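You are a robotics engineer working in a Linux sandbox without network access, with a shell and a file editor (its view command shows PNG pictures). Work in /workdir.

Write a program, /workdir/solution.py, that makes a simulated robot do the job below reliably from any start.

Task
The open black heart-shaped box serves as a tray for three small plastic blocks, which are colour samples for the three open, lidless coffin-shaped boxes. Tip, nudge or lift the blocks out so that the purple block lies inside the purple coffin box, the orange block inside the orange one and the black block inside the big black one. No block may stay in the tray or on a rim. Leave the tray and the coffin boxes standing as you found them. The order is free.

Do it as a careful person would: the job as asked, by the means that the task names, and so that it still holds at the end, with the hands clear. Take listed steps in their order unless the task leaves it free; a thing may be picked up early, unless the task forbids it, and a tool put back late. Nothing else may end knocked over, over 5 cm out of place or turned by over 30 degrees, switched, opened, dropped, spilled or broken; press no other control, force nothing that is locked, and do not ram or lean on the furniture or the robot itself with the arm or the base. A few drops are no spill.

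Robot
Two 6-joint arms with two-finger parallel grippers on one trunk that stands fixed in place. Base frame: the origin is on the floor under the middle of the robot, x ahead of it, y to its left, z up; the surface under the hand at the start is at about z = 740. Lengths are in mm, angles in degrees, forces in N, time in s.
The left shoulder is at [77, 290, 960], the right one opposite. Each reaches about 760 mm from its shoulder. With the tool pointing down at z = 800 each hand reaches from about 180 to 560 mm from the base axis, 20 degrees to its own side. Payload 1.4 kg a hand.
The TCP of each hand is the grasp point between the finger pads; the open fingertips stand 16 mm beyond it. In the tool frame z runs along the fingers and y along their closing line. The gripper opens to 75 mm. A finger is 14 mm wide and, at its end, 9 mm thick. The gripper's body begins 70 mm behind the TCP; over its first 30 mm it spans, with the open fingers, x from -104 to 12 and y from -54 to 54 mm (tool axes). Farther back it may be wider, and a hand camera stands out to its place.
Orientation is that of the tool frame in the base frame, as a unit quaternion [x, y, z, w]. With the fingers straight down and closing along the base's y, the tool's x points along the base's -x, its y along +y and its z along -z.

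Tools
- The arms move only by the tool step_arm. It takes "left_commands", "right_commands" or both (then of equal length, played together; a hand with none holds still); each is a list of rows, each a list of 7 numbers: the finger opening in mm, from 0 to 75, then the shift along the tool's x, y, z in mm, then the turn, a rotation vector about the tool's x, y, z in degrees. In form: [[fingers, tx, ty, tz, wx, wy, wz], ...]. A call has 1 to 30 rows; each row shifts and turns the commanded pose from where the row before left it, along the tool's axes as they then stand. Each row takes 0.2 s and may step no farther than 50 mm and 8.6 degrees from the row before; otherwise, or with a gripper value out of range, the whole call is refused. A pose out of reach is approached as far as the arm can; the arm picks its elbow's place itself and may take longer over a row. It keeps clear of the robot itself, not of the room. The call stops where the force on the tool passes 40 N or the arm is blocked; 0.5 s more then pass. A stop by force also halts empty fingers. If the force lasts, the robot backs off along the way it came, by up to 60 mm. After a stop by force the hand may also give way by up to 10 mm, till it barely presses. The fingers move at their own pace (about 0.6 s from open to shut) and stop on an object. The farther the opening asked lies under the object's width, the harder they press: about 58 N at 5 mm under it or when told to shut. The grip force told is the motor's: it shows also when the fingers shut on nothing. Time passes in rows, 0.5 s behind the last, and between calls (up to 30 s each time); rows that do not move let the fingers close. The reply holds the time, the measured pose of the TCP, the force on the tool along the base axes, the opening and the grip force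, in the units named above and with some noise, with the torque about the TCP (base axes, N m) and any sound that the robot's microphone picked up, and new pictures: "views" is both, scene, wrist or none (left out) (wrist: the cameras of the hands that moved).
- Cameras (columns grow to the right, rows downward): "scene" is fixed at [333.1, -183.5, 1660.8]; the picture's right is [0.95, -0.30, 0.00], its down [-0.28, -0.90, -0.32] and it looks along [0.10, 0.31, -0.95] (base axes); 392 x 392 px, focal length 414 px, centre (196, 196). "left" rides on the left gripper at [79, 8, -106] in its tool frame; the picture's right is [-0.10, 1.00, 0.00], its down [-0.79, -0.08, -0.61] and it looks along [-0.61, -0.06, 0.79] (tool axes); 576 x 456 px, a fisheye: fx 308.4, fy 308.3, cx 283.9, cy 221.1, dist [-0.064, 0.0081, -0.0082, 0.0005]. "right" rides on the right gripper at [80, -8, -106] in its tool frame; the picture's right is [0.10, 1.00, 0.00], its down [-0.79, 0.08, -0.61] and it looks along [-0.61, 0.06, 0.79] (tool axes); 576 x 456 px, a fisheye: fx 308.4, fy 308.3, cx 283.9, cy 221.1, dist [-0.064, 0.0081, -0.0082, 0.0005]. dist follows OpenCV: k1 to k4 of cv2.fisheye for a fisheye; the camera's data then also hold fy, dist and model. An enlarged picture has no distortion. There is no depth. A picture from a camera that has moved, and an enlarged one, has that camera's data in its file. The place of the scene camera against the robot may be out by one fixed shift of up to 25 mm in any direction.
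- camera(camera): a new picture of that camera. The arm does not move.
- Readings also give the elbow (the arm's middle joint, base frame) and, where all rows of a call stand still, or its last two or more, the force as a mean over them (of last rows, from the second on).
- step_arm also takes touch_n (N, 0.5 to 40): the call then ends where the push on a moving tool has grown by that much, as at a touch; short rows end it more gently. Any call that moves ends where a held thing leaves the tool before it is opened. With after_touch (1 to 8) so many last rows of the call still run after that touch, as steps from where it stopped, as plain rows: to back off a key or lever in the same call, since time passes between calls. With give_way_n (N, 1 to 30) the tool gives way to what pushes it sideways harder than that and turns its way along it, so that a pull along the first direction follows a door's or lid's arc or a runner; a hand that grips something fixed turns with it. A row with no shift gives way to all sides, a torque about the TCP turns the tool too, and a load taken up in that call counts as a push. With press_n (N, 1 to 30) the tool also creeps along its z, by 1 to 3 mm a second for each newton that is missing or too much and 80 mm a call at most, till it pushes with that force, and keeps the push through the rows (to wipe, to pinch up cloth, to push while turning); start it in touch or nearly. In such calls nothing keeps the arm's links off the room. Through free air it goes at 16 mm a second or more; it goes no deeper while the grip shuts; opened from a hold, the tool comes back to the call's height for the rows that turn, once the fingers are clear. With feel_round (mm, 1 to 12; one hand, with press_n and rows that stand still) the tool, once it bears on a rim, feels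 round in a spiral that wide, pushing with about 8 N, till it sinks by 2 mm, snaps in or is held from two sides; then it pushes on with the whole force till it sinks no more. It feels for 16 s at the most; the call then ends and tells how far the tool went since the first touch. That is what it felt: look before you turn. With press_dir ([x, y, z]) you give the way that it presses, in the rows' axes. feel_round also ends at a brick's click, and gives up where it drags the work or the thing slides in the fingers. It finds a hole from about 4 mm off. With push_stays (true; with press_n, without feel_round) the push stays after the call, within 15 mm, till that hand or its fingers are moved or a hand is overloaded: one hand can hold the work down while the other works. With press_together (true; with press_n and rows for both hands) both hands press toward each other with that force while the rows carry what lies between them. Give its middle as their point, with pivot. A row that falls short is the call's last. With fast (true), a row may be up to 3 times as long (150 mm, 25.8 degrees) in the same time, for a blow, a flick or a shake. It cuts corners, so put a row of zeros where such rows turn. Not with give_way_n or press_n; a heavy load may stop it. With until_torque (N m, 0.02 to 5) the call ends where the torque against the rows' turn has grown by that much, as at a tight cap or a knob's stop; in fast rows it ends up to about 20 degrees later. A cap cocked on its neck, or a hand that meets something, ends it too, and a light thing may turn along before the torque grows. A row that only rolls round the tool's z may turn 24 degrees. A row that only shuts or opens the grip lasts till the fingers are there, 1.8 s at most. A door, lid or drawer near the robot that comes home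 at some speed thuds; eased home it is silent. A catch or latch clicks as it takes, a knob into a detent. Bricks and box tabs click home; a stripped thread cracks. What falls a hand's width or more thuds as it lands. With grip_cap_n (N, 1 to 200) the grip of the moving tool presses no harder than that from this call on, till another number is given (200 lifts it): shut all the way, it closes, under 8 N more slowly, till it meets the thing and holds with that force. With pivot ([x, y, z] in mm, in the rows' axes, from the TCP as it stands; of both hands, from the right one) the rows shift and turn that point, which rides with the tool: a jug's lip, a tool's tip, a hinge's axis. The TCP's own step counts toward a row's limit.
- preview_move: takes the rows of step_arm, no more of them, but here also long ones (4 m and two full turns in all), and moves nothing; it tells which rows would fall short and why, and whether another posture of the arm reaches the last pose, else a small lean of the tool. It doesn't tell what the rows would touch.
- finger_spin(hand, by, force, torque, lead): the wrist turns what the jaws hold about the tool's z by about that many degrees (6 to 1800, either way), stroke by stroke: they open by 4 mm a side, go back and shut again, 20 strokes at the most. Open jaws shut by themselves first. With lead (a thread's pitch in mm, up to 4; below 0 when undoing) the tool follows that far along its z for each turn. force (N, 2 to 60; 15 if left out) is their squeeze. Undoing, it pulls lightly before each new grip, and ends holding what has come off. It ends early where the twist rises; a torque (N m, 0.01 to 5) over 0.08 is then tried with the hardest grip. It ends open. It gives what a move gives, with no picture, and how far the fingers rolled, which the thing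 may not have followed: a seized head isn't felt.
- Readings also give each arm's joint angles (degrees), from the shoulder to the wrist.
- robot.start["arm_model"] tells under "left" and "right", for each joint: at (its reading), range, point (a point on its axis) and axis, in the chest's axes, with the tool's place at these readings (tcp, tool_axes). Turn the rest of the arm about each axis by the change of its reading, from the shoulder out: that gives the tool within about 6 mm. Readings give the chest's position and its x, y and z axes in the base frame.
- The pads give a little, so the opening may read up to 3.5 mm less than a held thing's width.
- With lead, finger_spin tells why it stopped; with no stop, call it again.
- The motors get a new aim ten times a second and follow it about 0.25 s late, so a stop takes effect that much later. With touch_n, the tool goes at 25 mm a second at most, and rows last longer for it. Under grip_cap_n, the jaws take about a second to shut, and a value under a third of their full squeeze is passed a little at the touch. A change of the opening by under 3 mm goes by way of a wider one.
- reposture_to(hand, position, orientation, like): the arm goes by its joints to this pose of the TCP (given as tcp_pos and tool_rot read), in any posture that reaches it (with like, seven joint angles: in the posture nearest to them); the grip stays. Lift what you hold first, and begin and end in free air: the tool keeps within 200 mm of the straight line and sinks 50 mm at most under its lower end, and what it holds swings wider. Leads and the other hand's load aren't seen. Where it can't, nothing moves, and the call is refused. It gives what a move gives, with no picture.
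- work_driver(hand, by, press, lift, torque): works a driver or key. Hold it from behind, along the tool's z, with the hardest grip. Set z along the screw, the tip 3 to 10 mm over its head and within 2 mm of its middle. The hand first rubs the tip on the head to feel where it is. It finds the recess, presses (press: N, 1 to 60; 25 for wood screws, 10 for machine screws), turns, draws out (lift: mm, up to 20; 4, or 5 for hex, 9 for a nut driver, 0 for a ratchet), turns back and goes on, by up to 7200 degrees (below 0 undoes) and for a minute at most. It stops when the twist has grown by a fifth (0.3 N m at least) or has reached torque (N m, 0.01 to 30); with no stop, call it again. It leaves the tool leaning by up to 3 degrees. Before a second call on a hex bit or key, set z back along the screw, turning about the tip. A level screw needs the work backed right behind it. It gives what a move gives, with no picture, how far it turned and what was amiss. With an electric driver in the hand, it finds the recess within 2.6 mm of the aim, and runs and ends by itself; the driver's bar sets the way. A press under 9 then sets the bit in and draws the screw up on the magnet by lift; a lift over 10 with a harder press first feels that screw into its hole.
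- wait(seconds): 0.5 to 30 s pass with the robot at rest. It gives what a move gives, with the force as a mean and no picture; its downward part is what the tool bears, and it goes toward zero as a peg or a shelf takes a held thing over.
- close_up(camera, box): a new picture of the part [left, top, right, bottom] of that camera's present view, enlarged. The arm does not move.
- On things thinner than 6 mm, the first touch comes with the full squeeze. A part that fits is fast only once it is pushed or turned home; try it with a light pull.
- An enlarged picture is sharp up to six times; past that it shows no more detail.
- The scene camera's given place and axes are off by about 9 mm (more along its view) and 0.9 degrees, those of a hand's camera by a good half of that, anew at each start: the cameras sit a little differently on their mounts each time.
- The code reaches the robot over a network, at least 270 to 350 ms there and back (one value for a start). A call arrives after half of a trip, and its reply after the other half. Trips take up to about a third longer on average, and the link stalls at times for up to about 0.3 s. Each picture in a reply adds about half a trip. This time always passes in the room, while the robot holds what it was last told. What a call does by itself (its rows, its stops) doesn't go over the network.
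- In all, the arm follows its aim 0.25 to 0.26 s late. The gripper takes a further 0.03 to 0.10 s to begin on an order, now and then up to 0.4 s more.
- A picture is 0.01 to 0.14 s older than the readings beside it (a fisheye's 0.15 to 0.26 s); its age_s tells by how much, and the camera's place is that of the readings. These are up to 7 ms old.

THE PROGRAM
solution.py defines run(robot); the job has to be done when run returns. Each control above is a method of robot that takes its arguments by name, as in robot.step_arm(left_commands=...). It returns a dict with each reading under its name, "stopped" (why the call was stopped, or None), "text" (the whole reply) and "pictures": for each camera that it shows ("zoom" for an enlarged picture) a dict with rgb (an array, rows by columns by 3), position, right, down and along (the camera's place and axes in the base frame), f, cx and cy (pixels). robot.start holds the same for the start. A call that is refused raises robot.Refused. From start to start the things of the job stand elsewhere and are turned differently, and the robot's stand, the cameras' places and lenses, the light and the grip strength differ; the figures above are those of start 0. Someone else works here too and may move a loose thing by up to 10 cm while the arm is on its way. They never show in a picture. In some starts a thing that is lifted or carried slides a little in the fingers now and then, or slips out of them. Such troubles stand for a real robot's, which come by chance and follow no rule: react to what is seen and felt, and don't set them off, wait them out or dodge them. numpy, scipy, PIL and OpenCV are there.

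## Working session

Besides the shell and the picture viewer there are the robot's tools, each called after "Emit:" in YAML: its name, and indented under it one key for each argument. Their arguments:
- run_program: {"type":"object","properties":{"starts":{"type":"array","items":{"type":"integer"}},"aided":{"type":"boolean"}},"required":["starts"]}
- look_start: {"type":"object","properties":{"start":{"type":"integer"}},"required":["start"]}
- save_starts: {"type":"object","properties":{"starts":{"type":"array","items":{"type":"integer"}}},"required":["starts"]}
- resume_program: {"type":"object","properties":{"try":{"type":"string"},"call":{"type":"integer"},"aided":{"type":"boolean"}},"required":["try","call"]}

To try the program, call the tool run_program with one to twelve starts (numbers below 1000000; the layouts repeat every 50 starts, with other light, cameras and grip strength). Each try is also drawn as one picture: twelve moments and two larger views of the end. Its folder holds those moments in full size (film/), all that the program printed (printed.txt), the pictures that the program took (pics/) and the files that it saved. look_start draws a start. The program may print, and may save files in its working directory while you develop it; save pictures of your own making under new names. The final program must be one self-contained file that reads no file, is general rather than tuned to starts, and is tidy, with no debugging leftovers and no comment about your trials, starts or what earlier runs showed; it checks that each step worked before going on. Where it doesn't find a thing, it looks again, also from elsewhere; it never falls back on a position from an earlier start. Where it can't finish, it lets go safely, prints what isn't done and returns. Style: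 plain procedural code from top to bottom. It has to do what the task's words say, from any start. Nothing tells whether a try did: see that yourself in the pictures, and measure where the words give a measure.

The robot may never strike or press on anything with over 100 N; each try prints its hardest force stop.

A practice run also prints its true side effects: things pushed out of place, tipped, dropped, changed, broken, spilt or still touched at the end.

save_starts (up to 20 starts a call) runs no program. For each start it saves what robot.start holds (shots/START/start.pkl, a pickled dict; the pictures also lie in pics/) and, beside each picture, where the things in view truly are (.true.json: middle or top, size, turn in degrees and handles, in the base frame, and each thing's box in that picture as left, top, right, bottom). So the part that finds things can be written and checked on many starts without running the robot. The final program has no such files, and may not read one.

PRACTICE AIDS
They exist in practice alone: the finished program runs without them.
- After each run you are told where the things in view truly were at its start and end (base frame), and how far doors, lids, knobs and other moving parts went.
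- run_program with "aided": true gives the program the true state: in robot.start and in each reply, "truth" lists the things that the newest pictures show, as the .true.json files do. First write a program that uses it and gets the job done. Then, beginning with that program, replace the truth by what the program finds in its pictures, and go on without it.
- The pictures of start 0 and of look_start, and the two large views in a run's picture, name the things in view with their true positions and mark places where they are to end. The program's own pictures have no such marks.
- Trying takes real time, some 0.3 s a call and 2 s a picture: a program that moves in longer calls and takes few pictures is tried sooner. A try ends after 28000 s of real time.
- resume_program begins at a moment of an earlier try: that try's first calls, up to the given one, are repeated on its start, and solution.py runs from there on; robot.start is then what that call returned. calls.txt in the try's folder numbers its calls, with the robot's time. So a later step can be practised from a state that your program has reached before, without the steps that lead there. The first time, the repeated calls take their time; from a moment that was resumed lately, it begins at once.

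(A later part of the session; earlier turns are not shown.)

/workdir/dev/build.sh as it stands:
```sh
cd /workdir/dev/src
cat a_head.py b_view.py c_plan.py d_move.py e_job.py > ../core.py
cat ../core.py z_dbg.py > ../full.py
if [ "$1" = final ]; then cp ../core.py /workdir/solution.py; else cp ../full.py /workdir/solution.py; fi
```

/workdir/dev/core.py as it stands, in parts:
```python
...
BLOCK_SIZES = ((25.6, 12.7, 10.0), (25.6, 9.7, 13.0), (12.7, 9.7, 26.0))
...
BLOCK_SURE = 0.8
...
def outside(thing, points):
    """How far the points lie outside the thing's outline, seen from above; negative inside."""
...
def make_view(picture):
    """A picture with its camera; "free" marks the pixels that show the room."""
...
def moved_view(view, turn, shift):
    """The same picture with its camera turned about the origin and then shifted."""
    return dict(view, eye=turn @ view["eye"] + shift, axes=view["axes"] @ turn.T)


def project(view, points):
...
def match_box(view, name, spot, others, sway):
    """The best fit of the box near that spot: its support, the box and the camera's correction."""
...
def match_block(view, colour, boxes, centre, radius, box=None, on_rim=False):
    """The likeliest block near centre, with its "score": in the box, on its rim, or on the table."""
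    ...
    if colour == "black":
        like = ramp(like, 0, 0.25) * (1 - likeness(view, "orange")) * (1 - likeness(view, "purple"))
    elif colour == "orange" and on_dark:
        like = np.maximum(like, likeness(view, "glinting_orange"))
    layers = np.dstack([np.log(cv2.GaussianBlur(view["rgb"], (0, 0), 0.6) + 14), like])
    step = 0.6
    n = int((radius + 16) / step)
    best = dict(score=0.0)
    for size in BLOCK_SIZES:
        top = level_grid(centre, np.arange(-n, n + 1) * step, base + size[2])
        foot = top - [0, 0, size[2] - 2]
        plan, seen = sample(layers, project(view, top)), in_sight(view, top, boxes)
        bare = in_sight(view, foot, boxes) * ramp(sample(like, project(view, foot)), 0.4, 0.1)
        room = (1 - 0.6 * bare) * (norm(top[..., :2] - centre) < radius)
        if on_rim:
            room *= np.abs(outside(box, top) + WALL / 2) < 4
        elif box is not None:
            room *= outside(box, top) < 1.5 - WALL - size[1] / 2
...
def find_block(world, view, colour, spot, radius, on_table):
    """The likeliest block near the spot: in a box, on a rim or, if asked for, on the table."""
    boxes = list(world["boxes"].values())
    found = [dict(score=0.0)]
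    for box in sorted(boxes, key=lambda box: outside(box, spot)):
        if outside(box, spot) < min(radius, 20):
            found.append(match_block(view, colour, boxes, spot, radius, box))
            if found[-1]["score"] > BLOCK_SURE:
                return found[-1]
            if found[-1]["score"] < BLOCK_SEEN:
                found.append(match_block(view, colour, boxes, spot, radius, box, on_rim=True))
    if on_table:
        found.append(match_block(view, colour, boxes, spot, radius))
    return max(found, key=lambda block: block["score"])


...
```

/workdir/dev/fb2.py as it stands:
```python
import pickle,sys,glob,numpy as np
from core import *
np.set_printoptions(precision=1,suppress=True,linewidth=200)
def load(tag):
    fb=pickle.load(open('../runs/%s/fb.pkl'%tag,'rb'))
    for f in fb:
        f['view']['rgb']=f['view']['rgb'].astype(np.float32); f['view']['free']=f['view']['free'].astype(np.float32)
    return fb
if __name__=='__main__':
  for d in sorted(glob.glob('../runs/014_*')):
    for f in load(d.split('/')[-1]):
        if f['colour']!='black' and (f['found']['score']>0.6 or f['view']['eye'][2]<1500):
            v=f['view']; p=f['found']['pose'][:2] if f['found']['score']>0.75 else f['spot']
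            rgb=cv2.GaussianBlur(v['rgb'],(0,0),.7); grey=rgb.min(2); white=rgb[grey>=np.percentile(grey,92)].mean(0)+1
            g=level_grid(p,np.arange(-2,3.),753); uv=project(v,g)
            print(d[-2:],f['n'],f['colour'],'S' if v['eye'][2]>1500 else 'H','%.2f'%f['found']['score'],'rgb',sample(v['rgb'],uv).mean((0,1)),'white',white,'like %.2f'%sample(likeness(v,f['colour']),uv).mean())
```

View /workdir/m.png

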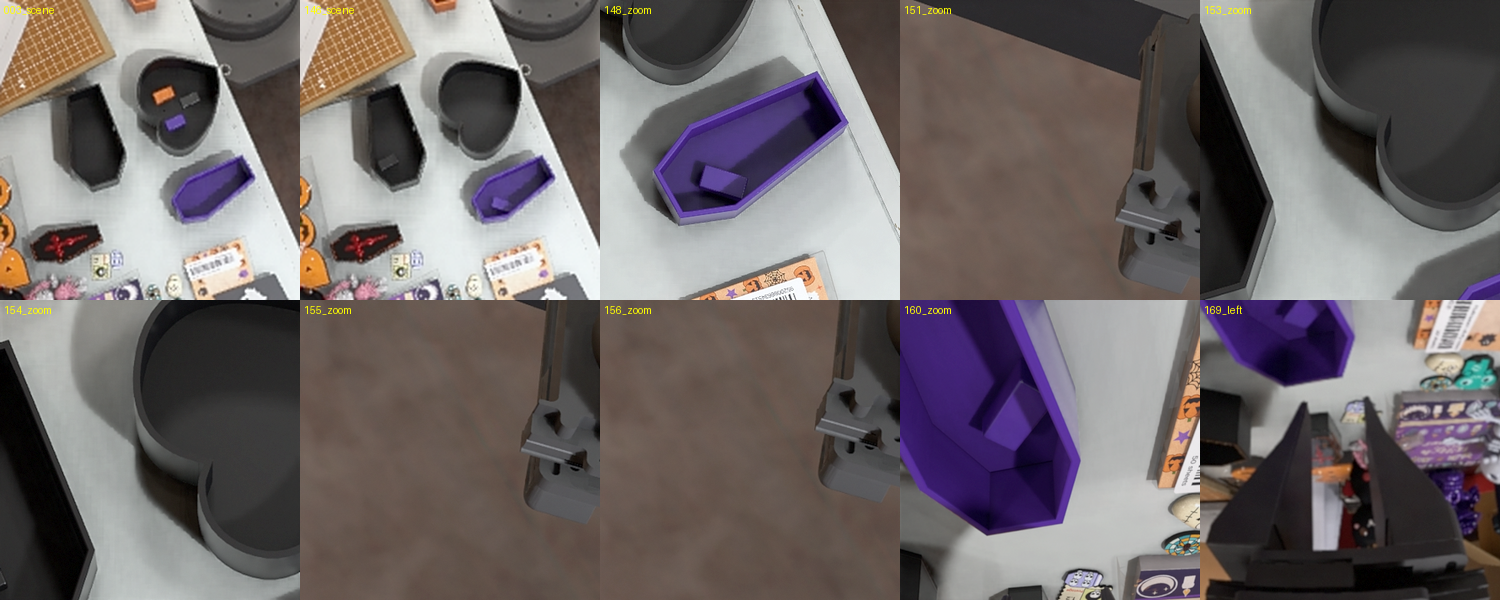

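```bash
cd /workdir/dev && cat ../runs/021_start49/pics/148_zoom.json | cut -c1-400; echo; cat > k1.py <<'E'
import sys, json, numpy as np
from PIL import Image
from core import *
np.set_printoptions(precision=1, suppress=True)
def load(run, n):
    p = '/workdir/runs/%s/pics/%s' % (run, n); d = json.load(open(p + '.json')); d['rgb'] = np.array(Image.open(p + '.png').convert('RGB')); return make_view(d)
if __name__ == '__main__':
  for n in ('062_zoom', '104_zoom', '148_zoom', '178_zoom'):
    v = load('021_start49', n)
    c = v['eye'] + v['axes'].T @ np.r_[(np.array(v['free'].shape[::-1]) / 2 - v['centre']) / v['focal'], 1] * 1
    d = c - v['eye']; spot = (v['eye'] + d * (755 - v['eye'][2]) / d[2])[:2]
    s, box, corr = match_box(v, 'purple', spot, [], (0.01, 0.01, 15)); z = moved_view(v, *corr)
    print(n, round(s, 2), box['pose'])
    for rim in (False, True):
        b = match_block(z, 'purple', [box], box['pose'][:2], 66, box, on_rim=rim); print('  rim' if rim else '  in ', round(b['score'], 2), b.get('size'), b.get('pose'), 'pose' in b and project(z, np.r_[b['pose'][:2], b['base'] + b['height']]))
E
OMP_NUM_THREADS=1 python k1.py; cat fb5.py | head -30
```

```text
{"position": [798.6, 126.5, 1943.1], "right": [-0.3757, 0.9267, 0.0], "down": [0.8441, 0.3422, -0.4127], "along": [-0.3825, -0.155, -0.9109], "f": 2706.3, "cx": 35.2, "cy": -472.4, "age_s": 0.127}

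062_zoom 0.95 [567.4 109.6   3.9]
  in  0.56 (12.7, 9.7, 26.0) [591.5  94.3   2.7] [145.9 234.4]
  rim 0.63 (12.7, 9.7, 26.0) [611.6  87.6   2.2] [116.1 262. ]
104_zoom 0.95 [567.4 109.6   3.9]
  in  0.56 (12.7, 9.7, 26.0) [590.7  95.8   1.3] [149.7 233.9]
  rim 0.62 (12.7, 9.7, 26.0) [611.8  88.2   2.3] [117.3 262.9]
148_zoom 0.95 [567.4 109.6   3.9]
  in  0.56 (12.7, 9.7, 26.0) [590.7  95.8   1.3] [149.7 233.9]
  rim 0.62 (12.7, 9.7, 26.0) [611.8  88.2   2.3] [117.3 262.9]
178_zoom 0.94 [567.6 109.6   3.9]
  in  0.55 (12.7, 9.7, 26.0) [590.4 108.4   0. ] [182.4 244.2]
  rim 0.65 (12.7, 9.7, 26.0) [611.9  88.4   2.2] [122.7 263.2]
from fb2 import *
import core
out=[]
tags=[d.split('/')[-1] for d in sorted(glob.glob('../runs/01[46]_*'))]
for tag in tags[int(sys.argv[1])::2]:
    last={}
    for f in load(tag):
        s0=f['found']['score']
        if s0>0.9 or (s0==0 and f['colour']!='black'): continue
        key=(f['colour'],round(s0,1),tuple(np.round(f['spot']/10)),f['view']['eye'][2]>1500)
        if key in last: continue
        last[key]=1
        o=find_block(dict(boxes=f['boxes']),f['view'],f['colour'],f['spot'],f['radius'],f['on_table'])
        sh=lambda o:'%.2f %s'%(o['score'],'%s h%d z%d %s'%(o['holder'],o['height'],o['base'],np.r_[o['pose'][:2],np.degrees(o['pose'][2])].round()) if 'pose' in o else '')
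        if o['score']>0.42 and s0<0.6: print(tag[-3:],f['n'],f['colour'][0],'S' if key[3] else 'H',sh(f['found']),'->',sh(o),flush=True)
```

```bash
cd /workdir/dev && cp ../solution.py solution_v1.py && python - <<'E'
def sub(f, a, b):
    s=open('src/'+f).read(); assert s.count(a)==1,(f,a,s.count(a)); open('src/'+f,'w').write(s.replace(a,b))
sub('b_view.py','''    for size in BLOCK_SIZES:
''','''    for size in BLOCK_SIZES[:2] if on_rim else BLOCK_SIZES:     # none stands on its end on a rim
''')
E
cd src && cat a_head.py b_view.py c_plan.py d_move.py e_job.py > ../core.py && cd .. && cat > k2.py <<'E'
import sys, glob, pickle, numpy as np
from core import *
rows = []
for d in sorted(glob.glob('../runs/01[6-9]_*'))[int(sys.argv[1])::2]:
    try: F = pickle.load(open(d + '/fb.pkl', 'rb'))
    except Exception as e: print(d, 'no fb'); continue
    done = set()
    for f in F:
        v = f['view']
        if v['eye'][2] < 1500 or f['on_table']: continue
        boxes = list(f['boxes'].values()); box = min(boxes, key=lambda b: outside(b, f['spot']))
        key = (box['name'], f['colour'], round(f['found']['score'], 1), f['found'].get('base'))
        if key in done or (box['colour'] != f['colour'] and f['found'].get('base', 0) < 750): continue
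        done.add(key)
        v = dict(v, rgb=v['rgb'].astype(np.float32), free=v['free'].astype(np.float32), maps={})
        a = match_block(v, f['colour'], boxes, f['spot'], 66, box)['score']; b = match_block(v, f['colour'], boxes, f['spot'], 66, box, True)['score']
        rows.append((d[8:], f['n'], box['name'], f['colour'], a, b, f['found']['score'], f['found'].get('base', 0), f['found'].get('height')))
pickle.dump(rows, open('k2_%s.pkl' % sys.argv[1], 'wb'))
E
(OMP_NUM_THREADS=1 timeout 560 python k2.py 0 & OMP_NUM_THREADS=1 timeout 560 python k2.py 1; wait); python - <<'E'
import pickle, numpy as np
R=pickle.load(open('k2_0.pkl','rb'))+pickle.load(open('k2_1.pkl','rb'))
for name in ('tray','purple','orange','black'):
    r=[x for x in R if x[2]==name and x[7]<750]
    print(name,len(r),'in',np.percentile([x[4] for x in r],[0,10,50]).round(2),'rim',np.sort([x[5] for x in r])[-5:].round(2))
for x in R:
    if x[7]>750: print(x[:4],np.round(x[4:7],2),x[7:])
E
```

```text
../runs/016_start102 no fb
../runs/017_start106 no fb
../runs/016_start106 no fb
tray 23 in [0.88 0.96 0.97] rim [0.42 0.45 0.47 0.5  0.55]
purple 23 in [0.49 0.9  0.97] rim [0.45 0.47 0.48 0.51 0.58]
orange 26 in [0.38 0.41 0.96] rim [0.59 0.59 0.62 0.7  0.74]
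black 22 in [0.76 0.9  0.95] rim [0.51 0.57 0.65 0.67 0.7 ]
('016_start101', 39, 'tray', 'purple') [0.35 0.96 0.96] (782.0, 10.0)
('016_start103', 68, 'tray', 'orange') [0.   0.   0.19] (782.0, 26.0)
('016_start103', 94, 'tray', 'orange') [0.   0.6  0.55] (782.0, 13.0)
('016_start103', 94, 'black', 'orange') [0.   0.   0.04] (778.0, 26.0)
('018_start110', 106, 'tray', 'black') [0.31 0.4  0.4 ] (782.0, 13.0)
```

```bash
cd /workdir/dev && python - <<'E'
def sub(f, a, b):
    s=open('src/'+f).read(); assert s.count(a)==1,(f,a,s.count(a)); open('src/'+f,'w').write(s.replace(a,b))
sub('e_job.py','''                found.append(match_block(view, colour, boxes, spot, radius, box, on_rim=True))
''','''                perched = match_block(view, colour, boxes, spot, radius, box, on_rim=True)
                # A rim of the block's own colour looks much like a block lying on it.
                if box["colour"] != colour or perched["score"] > BLOCK_SURE:
                    found.append(perched)
''')
E
sh build.sh && cat > k3.py <<'E'
from k1 import *
for n in ('062_zoom', '148_zoom', '178_zoom'):
    v = load('021_start49', n)
    d = v['axes'].T @ np.r_[(np.array(v['free'].shape[::-1]) / 2 - v['centre']) / v['focal'], 1]; spot = (v['eye'] + d * (755 - v['eye'][2]) / d[2])[:2]
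    s, box, corr = match_box(v, 'purple', spot, [], (0.01, 0.01, 15)); z = moved_view(v, *corr)
    b = find_block(dict(boxes={'purple': box}), z, 'purple', box['pose'][:2], 66, False); print(n, round(b['score'], 2), b.get('holder'), b.get('size'))
E
OMP_NUM_THREADS=1 python k3.py; diff solution_v1.py core.py
```

```text
062_zoom 0.56 purple (12.7, 9.7, 26.0)
148_zoom 0.56 purple (12.7, 9.7, 26.0)
178_zoom 0.55 purple (12.7, 9.7, 26.0)
480c480
<     for size in BLOCK_SIZES:
---
>     for size in BLOCK_SIZES[:2] if on_rim else BLOCK_SIZES:     # none stands on its end on a rim
973c973,976
<                 found.append(match_block(view, colour, boxes, spot, radius, box, on_rim=True))
---
>                 perched = match_block(view, colour, boxes, spot, radius, box, on_rim=True)
>                 # A rim of the block's own colour looks much like a block lying on it.
>                 if box["colour"] != colour or perched["score"] > BLOCK_SURE:
>                     found.append(perched)
```

```bash
cd /workdir/dev && sh build.sh final && cmp core.py ../solution.py && awk 'length>105' ../solution.py | wc -l && md5sum ../solution.py
```

```text
0
de1ed0cff7a26f846512b0815aa36d84  ../solution.py
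```

Emit:
run_program:
  starts: [49,99]

```text
start 49: the program ran to its end; ended at 287 s after 104 calls; force stops 0; side effects: none; picture: runs/022_start49/film.png
truly, at the start (base frame, mm): broken-off print support middle [488.0, 49.0, 748.0], turned -45.0 degrees; coffin box middle [589.0, -54.0, 759.0], turned -45.0 degrees; broken-off print support middle [523.0, 42.0, 748.0], turned -45.0 degrees; small coffin box middle [588.0, 123.0, 755.0], turned -135.0 degrees; broken-off print support middle [495.0, 14.0, 748.0], turned -45.0 degrees; small coffin box middle [348.0, -88.0, 755.0], turned -53.0 degrees; heart box middle [496.0, 43.0, 761.0], turned -135.0 degrees; tuck of the large white mailer box middle [551.0, -196.0, 806.0], turned to 86.0 degrees (shut 0.0, open 90.0); right dust flap of the large white mailer box middle [467.0, -364.0, 844.0], turned to 125.0 degrees (shut 0.0, open 200.0); lid of the large white mailer box middle [554.0, -256.0, 817.0], turned to 192.4 degrees (shut 0.0, open 205.0); steel rod middle [563.0, -142.0, 744.0], turned -135.0 degrees; small coffin box lid middle [128.0, -407.0, 745.0], turned -135.0 degrees; sticky note pack middle [676.0, 167.0, 744.0], turned -135.0 degrees
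truly, at the end (base frame, mm): broken-off print support middle [613.0, -42.0, 748.0], turned -36.0 degrees; coffin box middle [589.0, -53.0, 759.0], turned -45.0 degrees; broken-off print support middle [602.0, 103.0, 748.0], turned -71.0 degrees; small coffin box middle [588.0, 123.0, 755.0], turned -135.0 degrees; broken-off print support middle [362.0, -73.0, 748.0], turned -61.0 degrees; small coffin box middle [348.0, -88.0, 755.0], turned -53.0 degrees; right dust flap of the large white mailer box middle [467.0, -364.0, 844.0], turned to 125.0 degrees (shut 0.0, open 200.0); right dust flap of the brown mailer box middle [412.0, -547.0, 810.0], turned to 96.0 degrees (shut 0.0, open 200.0); lid of the large white mailer box middle [554.0, -256.0, 817.0], turned to 192.4 degrees (shut 0.0, open 205.0); tuck of the brown mailer box middle [503.0, -551.0, 884.0], turned to 78.0 degrees (shut 0.0, open 90.0); power key of the postal scale middle [261.0, -537.0, 759.0], slid to -0.0 (shut 0.0, open 2.0); large white mailer box middle [559.0, -361.0, 794.0], turned -177.0 degrees; small coffin box lid middle [128.0, -407.0, 745.0], turned -135.0 degrees; tuck of the large white mailer box middle [551.0, -196.0, 806.0], turned to 86.0 degrees (shut 0.0, open 90.0); lid of the brown mailer box middle [496.0, -558.0, 834.0], turned to 104.0 degrees (shut 0.0, open 205.0); gridded measuring board middle [551.0, -317.0, 752.0], turned -130.0 degrees
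truly, parts that move: tuck of the large white mailer box turns from 0 (shut) to 90 (open) degrees: 86 at the start, 86 to 86 on the way, 86 at the end; right dust flap of the large white mailer box turns from 0 (shut) to 200 (open) degrees: 125 at the start, 125 to 125 on the way, 125 at the end; lid of the large white mailer box turns from 0 (shut) to 205 (open) degrees: 192.4 at the start, 192.4 to 192.4 on the way, 192.4 at the end; right dust flap of the brown mailer box turns from 0 (shut) to 200 (open) degrees: 96 at the start, 96 to 96 on the way, 96 at the end; tuck of the brown mailer box turns from 0 (shut) to 90 (open) degrees: 78 at the start, 78 to 78 on the way, 78 at the end; power key of the postal scale slides from 0 (shut) to 2 (open) mm: -0 at the start, -0 to -0 on the way, -0 at the end; lid of the brown mailer box turns from 0 (shut) to 205 (open) degrees: 104 at the start, 104 to 104 on the way, 104 at the end; pill case lid turns from 0 (shut) to 115 (open) degrees: -0 at the start, -0 to -0 on the way, -0 at the end
The purple block is seen in its coffin box.
The orange block is seen in its coffin box.
The black block is seen in its coffin box.

start 99: the program ran to its end; ended at 302 s after 107 calls; force stops 0; side effects: none; picture: runs/022_start99/film.png
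truly, at the start (base frame, mm): broken-off print support middle [488.0, 49.0, 748.0], turned -45.0 degrees; coffin box middle [589.0, -54.0, 759.0], turned -45.0 degrees; broken-off print support middle [523.0, 42.0, 748.0], turned -45.0 degrees; small coffin box middle [588.0, 123.0, 755.0], turned -135.0 degrees; broken-off print support middle [495.0, 14.0, 748.0], turned -45.0 degrees; small coffin box middle [348.0, -88.0, 755.0], turned -53.0 degrees; heart box middle [496.0, 43.0, 761.0], turned -135.0 degrees; right dust flap of the large white mailer box middle [467.0, -364.0, 844.0], turned to 125.0 degrees (shut 0.0, open 200.0); tuck of the large white mailer box middle [551.0, -196.0, 806.0], turned to 86.0 degrees (shut 0.0, open 90.0); lid of the large white mailer box middle [554.0, -256.0, 817.0], turned to 192.4 degrees (shut 0.0, open 205.0); steel rod middle [563.0, -142.0, 744.0], turned -135.0 degrees; large white mailer box middle [559.0, -361.0, 794.0], turned -177.0 degrees; gridded measuring board middle [551.0, -317.0, 752.0], turned -130.0 degrees; small coffin box lid middle [128.0, -407.0, 745.0], turned -135.0 degrees; sticky note pack middle [676.0, 167.0, 744.0], turned -135.0 degrees; left dust flap of the large white mailer box middle [640.0, -355.0, 848.0], turned to 96.0 degrees (shut 0.0, open 200.0)
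truly, at the end (base frame, mm): broken-off print support middle [614.0, -43.0, 748.0], turned -66.0 degrees; coffin box middle [589.0, -54.0, 759.0], turned -45.0 degrees; broken-off print support middle [598.0, 113.0, 748.0], turned -34.0 degrees; small coffin box middle [588.0, 123.0, 755.0], turned -135.0 degrees; broken-off print support middle [357.0, -72.0, 748.0], turned -62.0 degrees; small coffin box middle [348.0, -88.0, 755.0], turned -52.0 degrees; right dust flap of the large white mailer box middle [467.0, -364.0, 844.0], turned to 125.0 degrees (shut 0.0, open 200.0); right dust flap of the brown mailer box middle [412.0, -547.0, 810.0], turned to 96.0 degrees (shut 0.0, open 200.0); lid of the large white mailer box middle [554.0, -256.0, 817.0], turned to 192.4 degrees (shut 0.0, open 205.0); tuck of the brown mailer box middle [503.0, -551.0, 884.0], turned to 78.0 degrees (shut 0.0, open 90.0); power key of the postal scale middle [261.0, -537.0, 759.0], slid to -0.0 (shut 0.0, open 2.0); large white mailer box middle [559.0, -361.0, 794.0], turned -177.0 degrees; small coffin box lid middle [128.0, -407.0, 745.0], turned -135.0 degrees; tuck of the large white mailer box middle [551.0, -196.0, 806.0], turned to 86.0 degrees (shut 0.0, open 90.0); lid of the brown mailer box middle [496.0, -558.0, 834.0], turned to 104.0 degrees (shut 0.0, open 205.0); gridded measuring board middle [551.0, -317.0, 752.0], turned -130.0 degrees
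truly, parts that move: right dust flap of the large white mailer box turns from 0 (shut) to 200 (open) degrees: 125 at the start, 125 to 125 on the way, 125 at the end; tuck of the large white mailer box turns from 0 (shut) to 90 (open) degrees: 86 at the start, 86 to 86 on the way, 86 at the end; lid of the large white mailer box turns from 0 (shut) to 205 (open) degrees: 192.4 at the start, 192.4 to 192.4 on the way, 192.4 at the end; left dust flap of the large white mailer box turns from 0 (shut) to 200 (open) degrees: 96 at the start, 96 to 96 on the way, 96 at the end; right dust flap of the brown mailer box turns from 0 (shut) to 200 (open) degrees: 96 at the start, 96 to 96 on the way, 96 at the end; tuck of the brown mailer box turns from 0 (shut) to 90 (open) degrees: 78 at the start, 78 to 78 on the way, 78 at the end; power key of the postal scale slides from 0 (shut) to 2 (open) mm: -0 at the start, -0 to -0 on the way, -0 at the end; lid of the brown mailer box turns from 0 (shut) to 205 (open) degrees: 104 at the start, 104 to 104 on the way, 104 at the end
The purple block is seen in its coffin box.
The orange block is seen in its coffin box.
The black block is seen in its coffin box.
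```

Emit:
run_program:
  starts: [3103,4208,5312,6415,7523,8631,9733,10835,11938,12044]

```text
start 3103: the program ran to its end; ended at 322 s after 108 calls; force stops 0; side effects: none; picture: runs/023_start3103/film.png
truly, at the start (base frame, mm): broken-off print support middle [488.0, 49.0, 748.0], turned -45.0 degrees; coffin box middle [589.0, -54.0, 759.0], turned -45.0 degrees; broken-off print support middle [523.0, 42.0, 748.0], turned -45.0 degrees; small coffin box middle [613.0, 109.0, 755.0], turned 42.0 degrees; broken-off print support middle [495.0, 14.0, 748.0], turned -45.0 degrees; small coffin box middle [396.0, -68.0, 755.0], turned 138.0 degrees; right dust flap of the large white mailer box middle [467.0, -364.0, 844.0], turned to 125.0 degrees (shut 0.0, open 200.0); tuck of the large white mailer box middle [551.0, -196.0, 806.0], turned to 86.0 degrees (shut 0.0, open 90.0); lid of the large white mailer box middle [554.0, -256.0, 817.0], turned to 192.4 degrees (shut 0.0, open 205.0); heart box middle [496.0, 43.0, 761.0], turned -135.0 degrees; steel rod middle [563.0, -142.0, 744.0], turned -135.0 degrees; gridded measuring board middle [551.0, -317.0, 752.0], turned -130.0 degrees; large white mailer box middle [559.0, -361.0, 794.0], turned -177.0 degrees; small coffin box lid middle [128.0, -407.0, 745.0], turned -135.0 degrees; left dust flap of the large white mailer box middle [640.0, -355.0, 848.0], turned to 96.0 degrees (shut 0.0, open 200.0); power key of the postal scale middle [261.0, -537.0, 759.0], slid to -0.0 (shut 0.0, open 2.0)
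truly, at the end (base frame, mm): broken-off print support middle [599.0, -34.0, 748.0], turned -58.0 degrees; coffin box middle [589.0, -54.0, 759.0], turned -45.0 degrees; broken-off print support middle [603.0, 123.0, 748.0], turned -40.0 degrees; small coffin box middle [613.0, 109.0, 755.0], turned 41.0 degrees; broken-off print support middle [386.0, -82.0, 748.0], turned -43.0 degrees; small coffin box middle [396.0, -68.0, 755.0], turned 138.0 degrees; right dust flap of the large white mailer box middle [467.0, -364.0, 844.0], turned to 125.0 degrees (shut 0.0, open 200.0); right dust flap of the brown mailer box middle [412.0, -547.0, 810.0], turned to 96.0 degrees (shut 0.0, open 200.0); lid of the large white mailer box middle [554.0, -256.0, 817.0], turned to 192.4 degrees (shut 0.0, open 205.0); tuck of the brown mailer box middle [503.0, -551.0, 884.0], turned to 78.0 degrees (shut 0.0, open 90.0); power key of the postal scale middle [261.0, -537.0, 759.0], slid to -0.0 (shut 0.0, open 2.0); large white mailer box middle [559.0, -361.0, 794.0], turned -177.0 degrees; tuck of the large white mailer box middle [551.0, -196.0, 806.0], turned to 86.0 degrees (shut 0.0, open 90.0); small coffin box lid middle [128.0, -407.0, 745.0], turned -135.0 degrees; lid of the brown mailer box middle [496.0, -558.0, 834.0], turned to 104.0 degrees (shut 0.0, open 205.0); gridded measuring board middle [551.0, -317.0, 752.0], turned -130.0 degrees
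truly, parts that move: right dust flap of the large white mailer box turns from 0 (shut) to 200 (open) degrees: 125 at the start, 125 to 125 on the way, 125 at the end; tuck of the large white mailer box turns from 0 (shut) to 90 (open) degrees: 86 at the start, 86 to 86 on the way, 86 at the end; lid of the large white mailer box turns from 0 (shut) to 205 (open) degrees: 192.4 at the start, 192.4 to 192.4 on the way, 192.4 at the end; left dust flap of the large white mailer box turns from 0 (shut) to 200 (open) degrees: 96 at the start, 96 to 96 on the way, 96 at the end; power key of the postal scale slides from 0 (shut) to 2 (open) mm: -0 at the start, -0 to -0 on the way, -0 at the end; right dust flap of the brown mailer box turns from 0 (shut) to 200 (open) degrees: 96 at the start, 96 to 96 on the way, 96 at the end; tuck of the brown mailer box turns from 0 (shut) to 90 (open) degrees: 78 at the start, 78 to 78 on the way, 78 at the end; lid of the brown mailer box turns from 0 (shut) to 205 (open) degrees: 104 at the start, 104 to 104 on the way, 104 at the end
The purple block is seen in its coffin box.
The orange block is seen in its coffin box.
The black block is seen in its coffin box.

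start 4208: the program ran to its end; ended at 384 s after 126 calls; force stops 0; side effects: none; picture: runs/023_start4208/film.png
truly, at the start (base frame, mm): broken-off print support middle [559.0, 49.0, 748.0], turned -45.0 degrees; coffin box middle [660.0, -54.0, 759.0], turned -45.0 degrees; broken-off print support middle [594.0, 42.0, 748.0], turned -45.0 degrees; small coffin box middle [674.0, 108.0, 755.0], turned -147.0 degrees; broken-off print support middle [566.0, 14.0, 748.0], turned -45.0 degrees; small coffin box middle [471.0, -39.0, 755.0], turned 40.0 degrees; right dust flap of the large white mailer box middle [538.0, -364.0, 844.0], turned to 125.0 degrees (shut 0.0, open 200.0); tuck of the large white mailer box middle [621.0, -196.0, 806.0], turned to 86.0 degrees (shut 0.0, open 90.0); heart box middle [567.0, 43.0, 761.0], turned -135.0 degrees; lid of the large white mailer box middle [624.0, -256.0, 817.0], turned to 192.4 degrees (shut 0.0, open 205.0); small coffin box lid middle [199.0, -407.0, 745.0], turned -135.0 degrees; steel rod middle [634.0, -142.0, 744.0], turned -135.0 degrees; gridded measuring board middle [622.0, -317.0, 752.0], turned -130.0 degrees; large white mailer box middle [629.0, -361.0, 794.0], turned -177.0 degrees
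truly, at the end (base frame, mm): broken-off print support middle [652.0, -55.0, 756.0], turned -145.0 degrees; coffin box middle [660.0, -54.0, 759.0], turned -45.0 degrees; broken-off print support middle [681.0, 89.0, 748.0], turned -85.0 degrees; small coffin box middle [670.0, 106.0, 755.0], turned -149.0 degrees; broken-off print support middle [458.0, -26.0, 748.0], turned -52.0 degrees; small coffin box middle [471.0, -39.0, 755.0], turned 40.0 degrees; right dust flap of the large white mailer box middle [538.0, -364.0, 844.0], turned to 125.0 degrees (shut 0.0, open 200.0); small coffin box lid middle [199.0, -407.0, 745.0], turned -135.0 degrees; power key of the postal scale middle [332.0, -537.0, 759.0], slid to -0.0 (shut 0.0, open 2.0); right dust flap of the brown mailer box middle [483.0, -547.0, 810.0], turned to 96.0 degrees (shut 0.0, open 200.0); small coffin box lid middle [126.0, -480.0, 745.0], turned -135.0 degrees; tuck of the brown mailer box middle [574.0, -551.0, 884.0], turned to 78.0 degrees (shut 0.0, open 90.0); lid of the large white mailer box middle [624.0, -256.0, 817.0], turned to 192.4 degrees (shut 0.0, open 205.0); lid of the brown mailer box middle [567.0, -558.0, 834.0], turned to 104.0 degrees (shut 0.0, open 205.0); postal scale tare button middle [254.0, -614.0, 759.0], slid to -0.0 (shut 0.0, open 2.0); large white mailer box middle [629.0, -361.0, 794.0], turned -177.0 degrees
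truly, parts that move: right dust flap of the large white mailer box turns from 0 (shut) to 200 (open) degrees: 125 at the start, 125 to 125 on the way, 125 at the end; tuck of the large white mailer box turns from 0 (shut) to 90 (open) degrees: 86 at the start, 86 to 86 on the way, 86 at the end; lid of the large white mailer box turns from 0 (shut) to 205 (open) degrees: 192.4 at the start, 192.4 to 192.4 on the way, 192.4 at the end; power key of the postal scale slides from 0 (shut) to 2 (open) mm: -0 at the start, -0 to -0 on the way, -0 at the end; right dust flap of the brown mailer box turns from 0 (shut) to 200 (open) degrees: 96 at the start, 96 to 96 on the way, 96 at the end; tuck of the brown mailer box turns from 0 (shut) to 90 (open) degrees: 78 at the start, 78 to 78 on the way, 78 at the end; lid of the brown mailer box turns from 0 (shut) to 205 (open) degrees: 104 at the start, 104 to 104 on the way, 104 at the end; postal scale tare button slides from 0 (shut) to 2 (open) mm: -0 at the start, -0 to -0 on the way, -0 at the end
The purple block is seen in its coffin box.
The orange block is seen in its coffin box.
The black block is seen in its coffin box.

start 5312: the program ran to its end; ended at 327 s after 109 calls; force stops 0; side effects: none; picture: runs/023_start5312/film.png
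truly, at the start (base frame, mm): broken-off print support middle [523.0, 14.0, 748.0], turned -45.0 degrees; coffin box middle [653.0, -71.0, 759.0], turned -135.0 degrees; broken-off print support middle [559.0, 7.0, 748.0], turned -45.0 degrees; small coffin box middle [642.0, 85.0, 755.0], turned 45.0 degrees; broken-off print support middle [530.0, -21.0, 748.0], turned -45.0 degrees; small coffin box middle [414.0, -64.0, 755.0], turned 134.0 degrees; heart box middle [531.0, 8.0, 761.0], turned -135.0 degrees; right dust flap of the large white mailer box middle [502.0, -399.0, 844.0], turned to 125.0 degrees (shut 0.0, open 200.0); tuck of the large white mailer box middle [586.0, -232.0, 806.0], turned to 86.0 degrees (shut 0.0, open 90.0); lid of the large white mailer box middle [589.0, -291.0, 817.0], turned to 192.4 degrees (shut 0.0, open 205.0); steel rod middle [599.0, -178.0, 744.0], turned -135.0 degrees; small coffin box lid middle [164.0, -442.0, 745.0], turned -135.0 degrees; large white mailer box middle [594.0, -396.0, 794.0], turned -177.0 degrees; gridded measuring board middle [587.0, -352.0, 752.0], turned -130.0 degrees
truly, at the end (base frame, mm): broken-off print support middle [661.0, -43.0, 749.0], turned -46.0 degrees; coffin box middle [653.0, -71.0, 759.0], turned -135.0 degrees; broken-off print support middle [636.0, 97.0, 748.0], turned -38.0 degrees; small coffin box middle [642.0, 85.0, 755.0], turned 45.0 degrees; broken-off print support middle [401.0, -71.0, 748.0], turned -50.0 degrees; small coffin box middle [414.0, -64.0, 755.0], turned 134.0 degrees; right dust flap of the large white mailer box middle [502.0, -399.0, 844.0], turned to 125.0 degrees (shut 0.0, open 200.0); small coffin box lid middle [164.0, -442.0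, 745.0], turned -135.0 degrees; lid of the large white mailer box middle [589.0, -291.0, 817.0], turned to 192.4 degrees (shut 0.0, open 205.0); right dust flap of the brown mailer box middle [447.0, -582.0, 810.0], turned to 96.0 degrees (shut 0.0, open 200.0); power key of the postal scale middle [296.0, -572.0, 759.0], slid to -0.0 (shut 0.0, open 2.0); tuck of the large white mailer box middle [586.0, -232.0, 806.0], turned to 86.0 degrees (shut 0.0, open 90.0); tuck of the brown mailer box middle [538.0, -586.0, 884.0], turned to 78.0 degrees (shut 0.0, open 90.0); large white mailer box middle [594.0, -396.0, 794.0], turned -177.0 degrees; gridded measuring board middle [587.0, -352.0, 752.0], turned -130.0 degrees; lid of the brown mailer box middle [532.0, -593.0, 834.0], turned to 104.0 degrees (shut 0.0, open 205.0)
truly, parts that move: right dust flap of the large white mailer box turns from 0 (shut) to 200 (open) degrees: 125 at the start, 125 to 125 on the way, 125 at the end; tuck of the large white mailer box turns from 0 (shut) to 90 (open) degrees: 86 at the start, 86 to 86 on the way, 86 at the end; lid of the large white mailer box turns from 0 (shut) to 205 (open) degrees: 192.4 at the start, 192.4 to 192.4 on the way, 192.4 at the end; right dust flap of the brown mailer box turns from 0 (shut) to 200 (open) degrees: 96 at the start, 96 to 96 on the way, 96 at the end; power key of the postal scale slides from 0 (shut) to 2 (open) mm: -0 at the start, -0 to -0 on the way, -0 at the end; tuck of the brown mailer box turns from 0 (shut) to 90 (open) degrees: 78 at the start, 78 to 78 on the way, 78 at the end; lid of the brown mailer box turns from 0 (shut) to 205 (open) degrees: 104 at the start, 104 to 104 on the way, 104 at the end; pill case lid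 turns from 0 (shut) to 115 (open) degrees: -0 at the start, -0 to -0 on the way, -0 at the end
The purple block is seen in its coffin box.
The orange block is seen in its coffin box.
The black block is seen in its coffin box.

start 6415: the program ran to its end; ended at 350 s after 111 calls; force stops 0; side effects: none; picture: runs/023_start6415/film.png
truly, at the start (base frame, mm): broken-off print support middle [523.0, 14.0, 748.0], turned -45.0 degrees; coffin box middle [625.0, -89.0, 759.0], turned -45.0 degrees; broken-off print support middle [559.0, 7.0, 748.0], turned -45.0 degrees; small coffin box middle [659.0, 41.0, 755.0], turned 35.0 degrees; broken-off print support middle [530.0, -21.0, 748.0], turned -45.0 degrees; small coffin box middle [379.0, -136.0, 755.0], turned 114.0 degrees; heart box middle [531.0, 8.0, 761.0], turned -135.0 degrees; tuck of the large white mailer box middle [586.0, -232.0, 806.0], turned to 86.0 degrees (shut 0.0, open 90.0); right dust flap of the large white mailer box middle [502.0, -399.0, 844.0], turned to 125.0 degrees (shut 0.0, open 200.0); lid of the large white mailer box middle [589.0, -291.0, 817.0], turned to 192.4 degrees (shut 0.0, open 205.0); small coffin box lid middle [164.0, -442.0, 745.0], turned -135.0 degrees
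truly, at the end (base frame, mm): broken-off print support middle [637.0, -80.0, 748.0], turned -97.0 degrees; coffin box middle [625.0, -89.0, 759.0], turned -45.0 degrees; broken-off print support middle [644.0, 47.0, 749.0], turned -57.0 degrees; small coffin box middle [659.0, 41.0, 755.0], turned 35.0 degrees; broken-off print support middle [357.0, -141.0, 748.0], turned 11.0 degrees; small coffin box middle [379.0, -136.0, 755.0], turned 114.0 degrees; right dust flap of the large white mailer box middle [502.0, -399.0, 844.0], turned to 125.0 degrees (shut 0.0, open 200.0); small coffin box lid middle [164.0, -442.0, 745.0], turned -135.0 degrees; lid of the large white mailer box middle [589.0, -291.0, 817.0], turned to 192.4 degrees (shut 0.0, open 205.0); right dust flap of the brown mailer box middle [447.0, -582.0, 810.0], turned to 96.0 degrees (shut 0.0, open 200.0); power key of the postal scale middle [296.0, -572.0, 759.0], slid to -0.0 (shut 0.0, open 2.0); tuck of the large white mailer box middle [586.0, -232.0, 806.0], turned to 86.0 degrees (shut 0.0, open 90.0); tuck of the brown mailer box middle [538.0, -586.0, 884.0], turned to 78.0 degrees (shut 0.0, open 90.0); large white mailer box middle [594.0, -396.0, 794.0], turned -177.0 degrees; gridded measuring board middle [587.0, -352.0, 752.0], turned -130.0 degrees; lid of the brown mailer box middle [532.0, -593.0, 834.0], turned to 104.0 degrees (shut 0.0, open 205.0)
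truly, parts that move: tuck of the large white mailer box turns from 0 (shut) to 90 (open) degrees: 86 at the start, 86 to 86 on the way, 86 at the end; right dust flap of the large white mailer box turns from 0 (shut) to 200 (open) degrees: 125 at the start, 125 to 125 on the way, 125 at the end; lid of the large white mailer box turns from 0 (shut) to 205 (open) degrees: 192.4 at the start, 192.4 to 192.4 on the way, 192.4 at the end; right dust flap of the brown mailer box turns from 0 (shut) to 200 (open) degrees: 96 at the start, 96 to 96 on the way, 96 at the end; power key of the postal scale slides from 0 (shut) to 2 (open) mm: -0 at the start, -0 to -0 on the way, -0 at the end; tuck of the brown mailer box turns from 0 (shut) to 90 (open) degrees: 78 at the start, 78 to 78 on the way, 78 at the end; lid of the brown mailer box turns from 0 (shut) to 205 (open) degrees: 104 at the start, 104 to 104 on the way, 104 at the end; pill case lid turns from 0 (shut) to 115 (open) degrees: -0 at the start, -0 to -0 on the way, -0 at the end
The purple block is seen in its coffin box.
The orange block is seen in its coffin box.
The black block is seen in its coffin box.

start 7523: the program ran to its end; ended at 358 s after 121 calls; force stops 0; side effects: none; picture: runs/023_start7523/film.png
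truly, at the start (base frame, mm): broken-off print support middle [523.0, 14.0, 748.0], turned -45.0 degrees; coffin box middle [625.0, -89.0, 759.0], turned -45.0 degrees; broken-off print support middle [559.0, 7.0, 748.0], turned -45.0 degrees; small coffin box middle [659.0, 30.0, 755.0], turned -135.0 degrees; broken-off print support middle [530.0, -21.0, 748.0], turned -45.0 degrees; small coffin box middle [422.0, -77.0, 755.0], turned -164.0 degrees; tuck of the large white mailer box middle [586.0, -232.0, 806.0], turned to 86.0 degrees (shut 0.0, open 90.0); heart box middle [531.0, 8.0, 761.0], turned -135.0 degrees; right dust flap of the large white mailer box middle [502.0, -399.0, 844.0], turned to 125.0 degrees (shut 0.0, open 200.0); lid of the large white mailer box middle [589.0, -291.0, 817.0], turned to 192.4 degrees (shut 0.0, open 205.0); steel rod middle [599.0, -178.0, 744.0], turned -135.0 degrees; small coffin box lid middle [164.0, -442.0, 745.0], turned -135.0 degrees; gridded measuring board middle [587.0, -352.0, 752.0], turned -130.0 degrees; large white mailer box middle [594.0, -396.0, 794.0], turned -177.0 degrees
truly, at the end (base frame, mm): broken-off print support middle [631.0, -80.0, 748.0], turned -76.0 degrees; coffin box middle [625.0, -89.0, 759.0], turned -45.0 degrees; broken-off print support middle [683.0, 13.0, 748.0], turned -36.0 degrees; small coffin box middle [659.0, 30.0, 755.0], turned -135.0 degrees; broken-off print support middle [429.0, -91.0, 748.0], turned -44.0 degrees; small coffin box middle [422.0, -77.0, 755.0], turned -164.0 degrees; right dust flap of the large white mailer box middle [502.0, -399.0, 844.0], turned to 125.0 degrees (shut 0.0, open 200.0); small coffin box lid middle [164.0,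 -442.0, 745.0], turned -135.0 degrees; lid of the large white mailer box middle [589.0, -291.0, 817.0], turned to 192.4 degrees (shut 0.0, open 205.0); right dust flap of the brown mailer box middle [447.0, -582.0, 810.0], turned to 96.0 degrees (shut 0.0, open 200.0); power key of the postal scale middle [296.0, -572.0, 759.0], slid to -0.0 (shut 0.0, open 2.0); tuck of the large white mailer box middle [586.0, -232.0, 806.0], turned to 86.0 degrees (shut 0.0, open 90.0); tuck of the brown mailer box middle [538.0, -586.0, 884.0], turned to 78.0 degrees (shut 0.0, open 90.0); large white mailer box middle [594.0, -396.0, 794.0], turned -177.0 degrees; gridded measuring board middle [587.0, -352.0, 752.0], turned -130.0 degrees; lid of the brown mailer box middle [532.0, -593.0, 834.0], turned to 104.0 degrees (shut 0.0, open 205.0)
truly, parts that move: tuck of the large white mailer box turns from 0 (shut) to 90 (open) degrees: 86 at the start, 86 to 86 on the way, 86 at the end; right dust flap of the large white mailer box turns from 0 (shut) to 200 (open) degrees: 125 at the start, 125 to 125 on the way, 125 at the end; lid of the large white mailer box turns from 0 (shut) to 205 (open) degrees: 192.4 at the start, 192.4 to 192.4 on the way, 192.4 at the end; right dust flap of the brown mailer box turns from 0 (shut) to 200 (open) degrees: 96 at the start, 96 to 96 on the way, 96 at the end; power key of the postal scale slides from 0 (shut) to 2 (open) mm: -0 at the start, -0 to -0 on the way, -0 at the end; tuck of the brown mailer box turns from 0 (shut) to 90 (open) degrees: 78 at the start, 78 to 78 on the way, 78 at the end; lid of the brown mailer box turns from 0 (shut) to 205 (open) degrees: 104 at the start, 104 to 104 on the way, 104 at the end; pill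 case lid turns from 0 (shut) to 115 (open) degrees: -0 at the start, -0 to -0 on the way, -0 at the end
The purple block is seen in its coffin box.
The orange block is seen in its coffin box.
The black block is seen in its coffin box.

start 8631: the program ran to its end; ended at 330 s after 112 calls; force stops 0; side effects: none; picture: runs/023_start8631/film.png
truly, at the start (base frame, mm): broken-off print support middle [523.0, 85.0, 748.0], turned -45.0 degrees; coffin box middle [654.0, -27.0, 759.0], turned 34.0 degrees; broken-off print support middle [559.0, 78.0, 748.0], turned -45.0 degrees; small coffin box middle [623.0, 159.0, 755.0], turned -135.0 degrees; broken-off print support middle [530.0, 49.0, 748.0], turned -45.0 degrees; small coffin box middle [424.0, -34.0, 755.0], turned 122.0 degrees; tuck of the large white mailer box middle [586.0, -161.0, 806.0], turned to 86.0 degrees (shut 0.0, open 90.0); right dust flap of the large white mailer box middle [502.0, -328.0, 844.0], turned to 125.0 degrees (shut 0.0, open 200.0); lid of the large white mailer box middle [589.0, -221.0, 817.0], turned to 192.4 degrees (shut 0.0, open 205.0); heart box middle [531.0, 78.0, 761.0], turned -135.0 degrees; steel rod middle [599.0, -107.0, 744.0], turned -135.0 degrees; small coffin box lid middle [164.0, -372.0, 745.0], turned -135.0 degrees; gridded measuring board middle [587.0, -282.0, 752.0], turned -130.0 degrees; large white mailer box middle [594.0, -326.0, 794.0], turned -177.0 degrees; left dust flap of the large white mailer box middle [676.0, -320.0, 848.0], turned to 96.0 degrees (shut 0.0, open 200.0)
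truly, at the end (base frame, mm): broken-off print support middle [651.0, -15.0, 748.0], turned -34.0 degrees; coffin box middle [654.0, -27.0, 759.0], turned 34.0 degrees; broken-off print support middle [631.0, 147.0, 748.0], turned -44.0 degrees; small coffin box middle [624.0, 160.0, 755.0], turned -135.0 degrees; broken-off print support middle [410.0, -46.0, 748.0], turned 34.0 degrees; small coffin box middle [424.0, -34.0, 755.0], turned 122.0 degrees; right dust flap of the large white mailer box middle [502.0, -328.0, 844.0], turned to 125.0 degrees (shut 0.0, open 200.0); right dust flap of the brown mailer box middle [447.0, -512.0, 810.0], turned to 96.0 degrees (shut 0.0, open 200.0); power key of the postal scale middle [296.0, -501.0, 759.0], slid to -0.0 (shut 0.0, open 2.0); small coffin box lid middle [164.0, -372.0, 745.0], turned -135.0 degrees; tuck of the brown mailer box middle [538.0, -516.0, 884.0], turned to 78.0 degrees (shut 0.0, open 90.0); lid of the brown mailer box middle [532.0, -522.0, 834.0], turned to 104.0 degrees (shut 0.0, open 205.0); lid of the large white mailer box middle [589.0, -221.0, 817.0], turned to 192.4 degrees (shut 0.0, open 205.0); large white mailer box middle [594.0, -326.0, 794.0], turned -177.0 degrees; small coffin box lid middle [90.0, -445.0, 745.0], turned -135.0 degrees; postal scale tare button middle [218.0, -579.0, 759.0], slid to -0.0 (shut 0.0, open 2.0)
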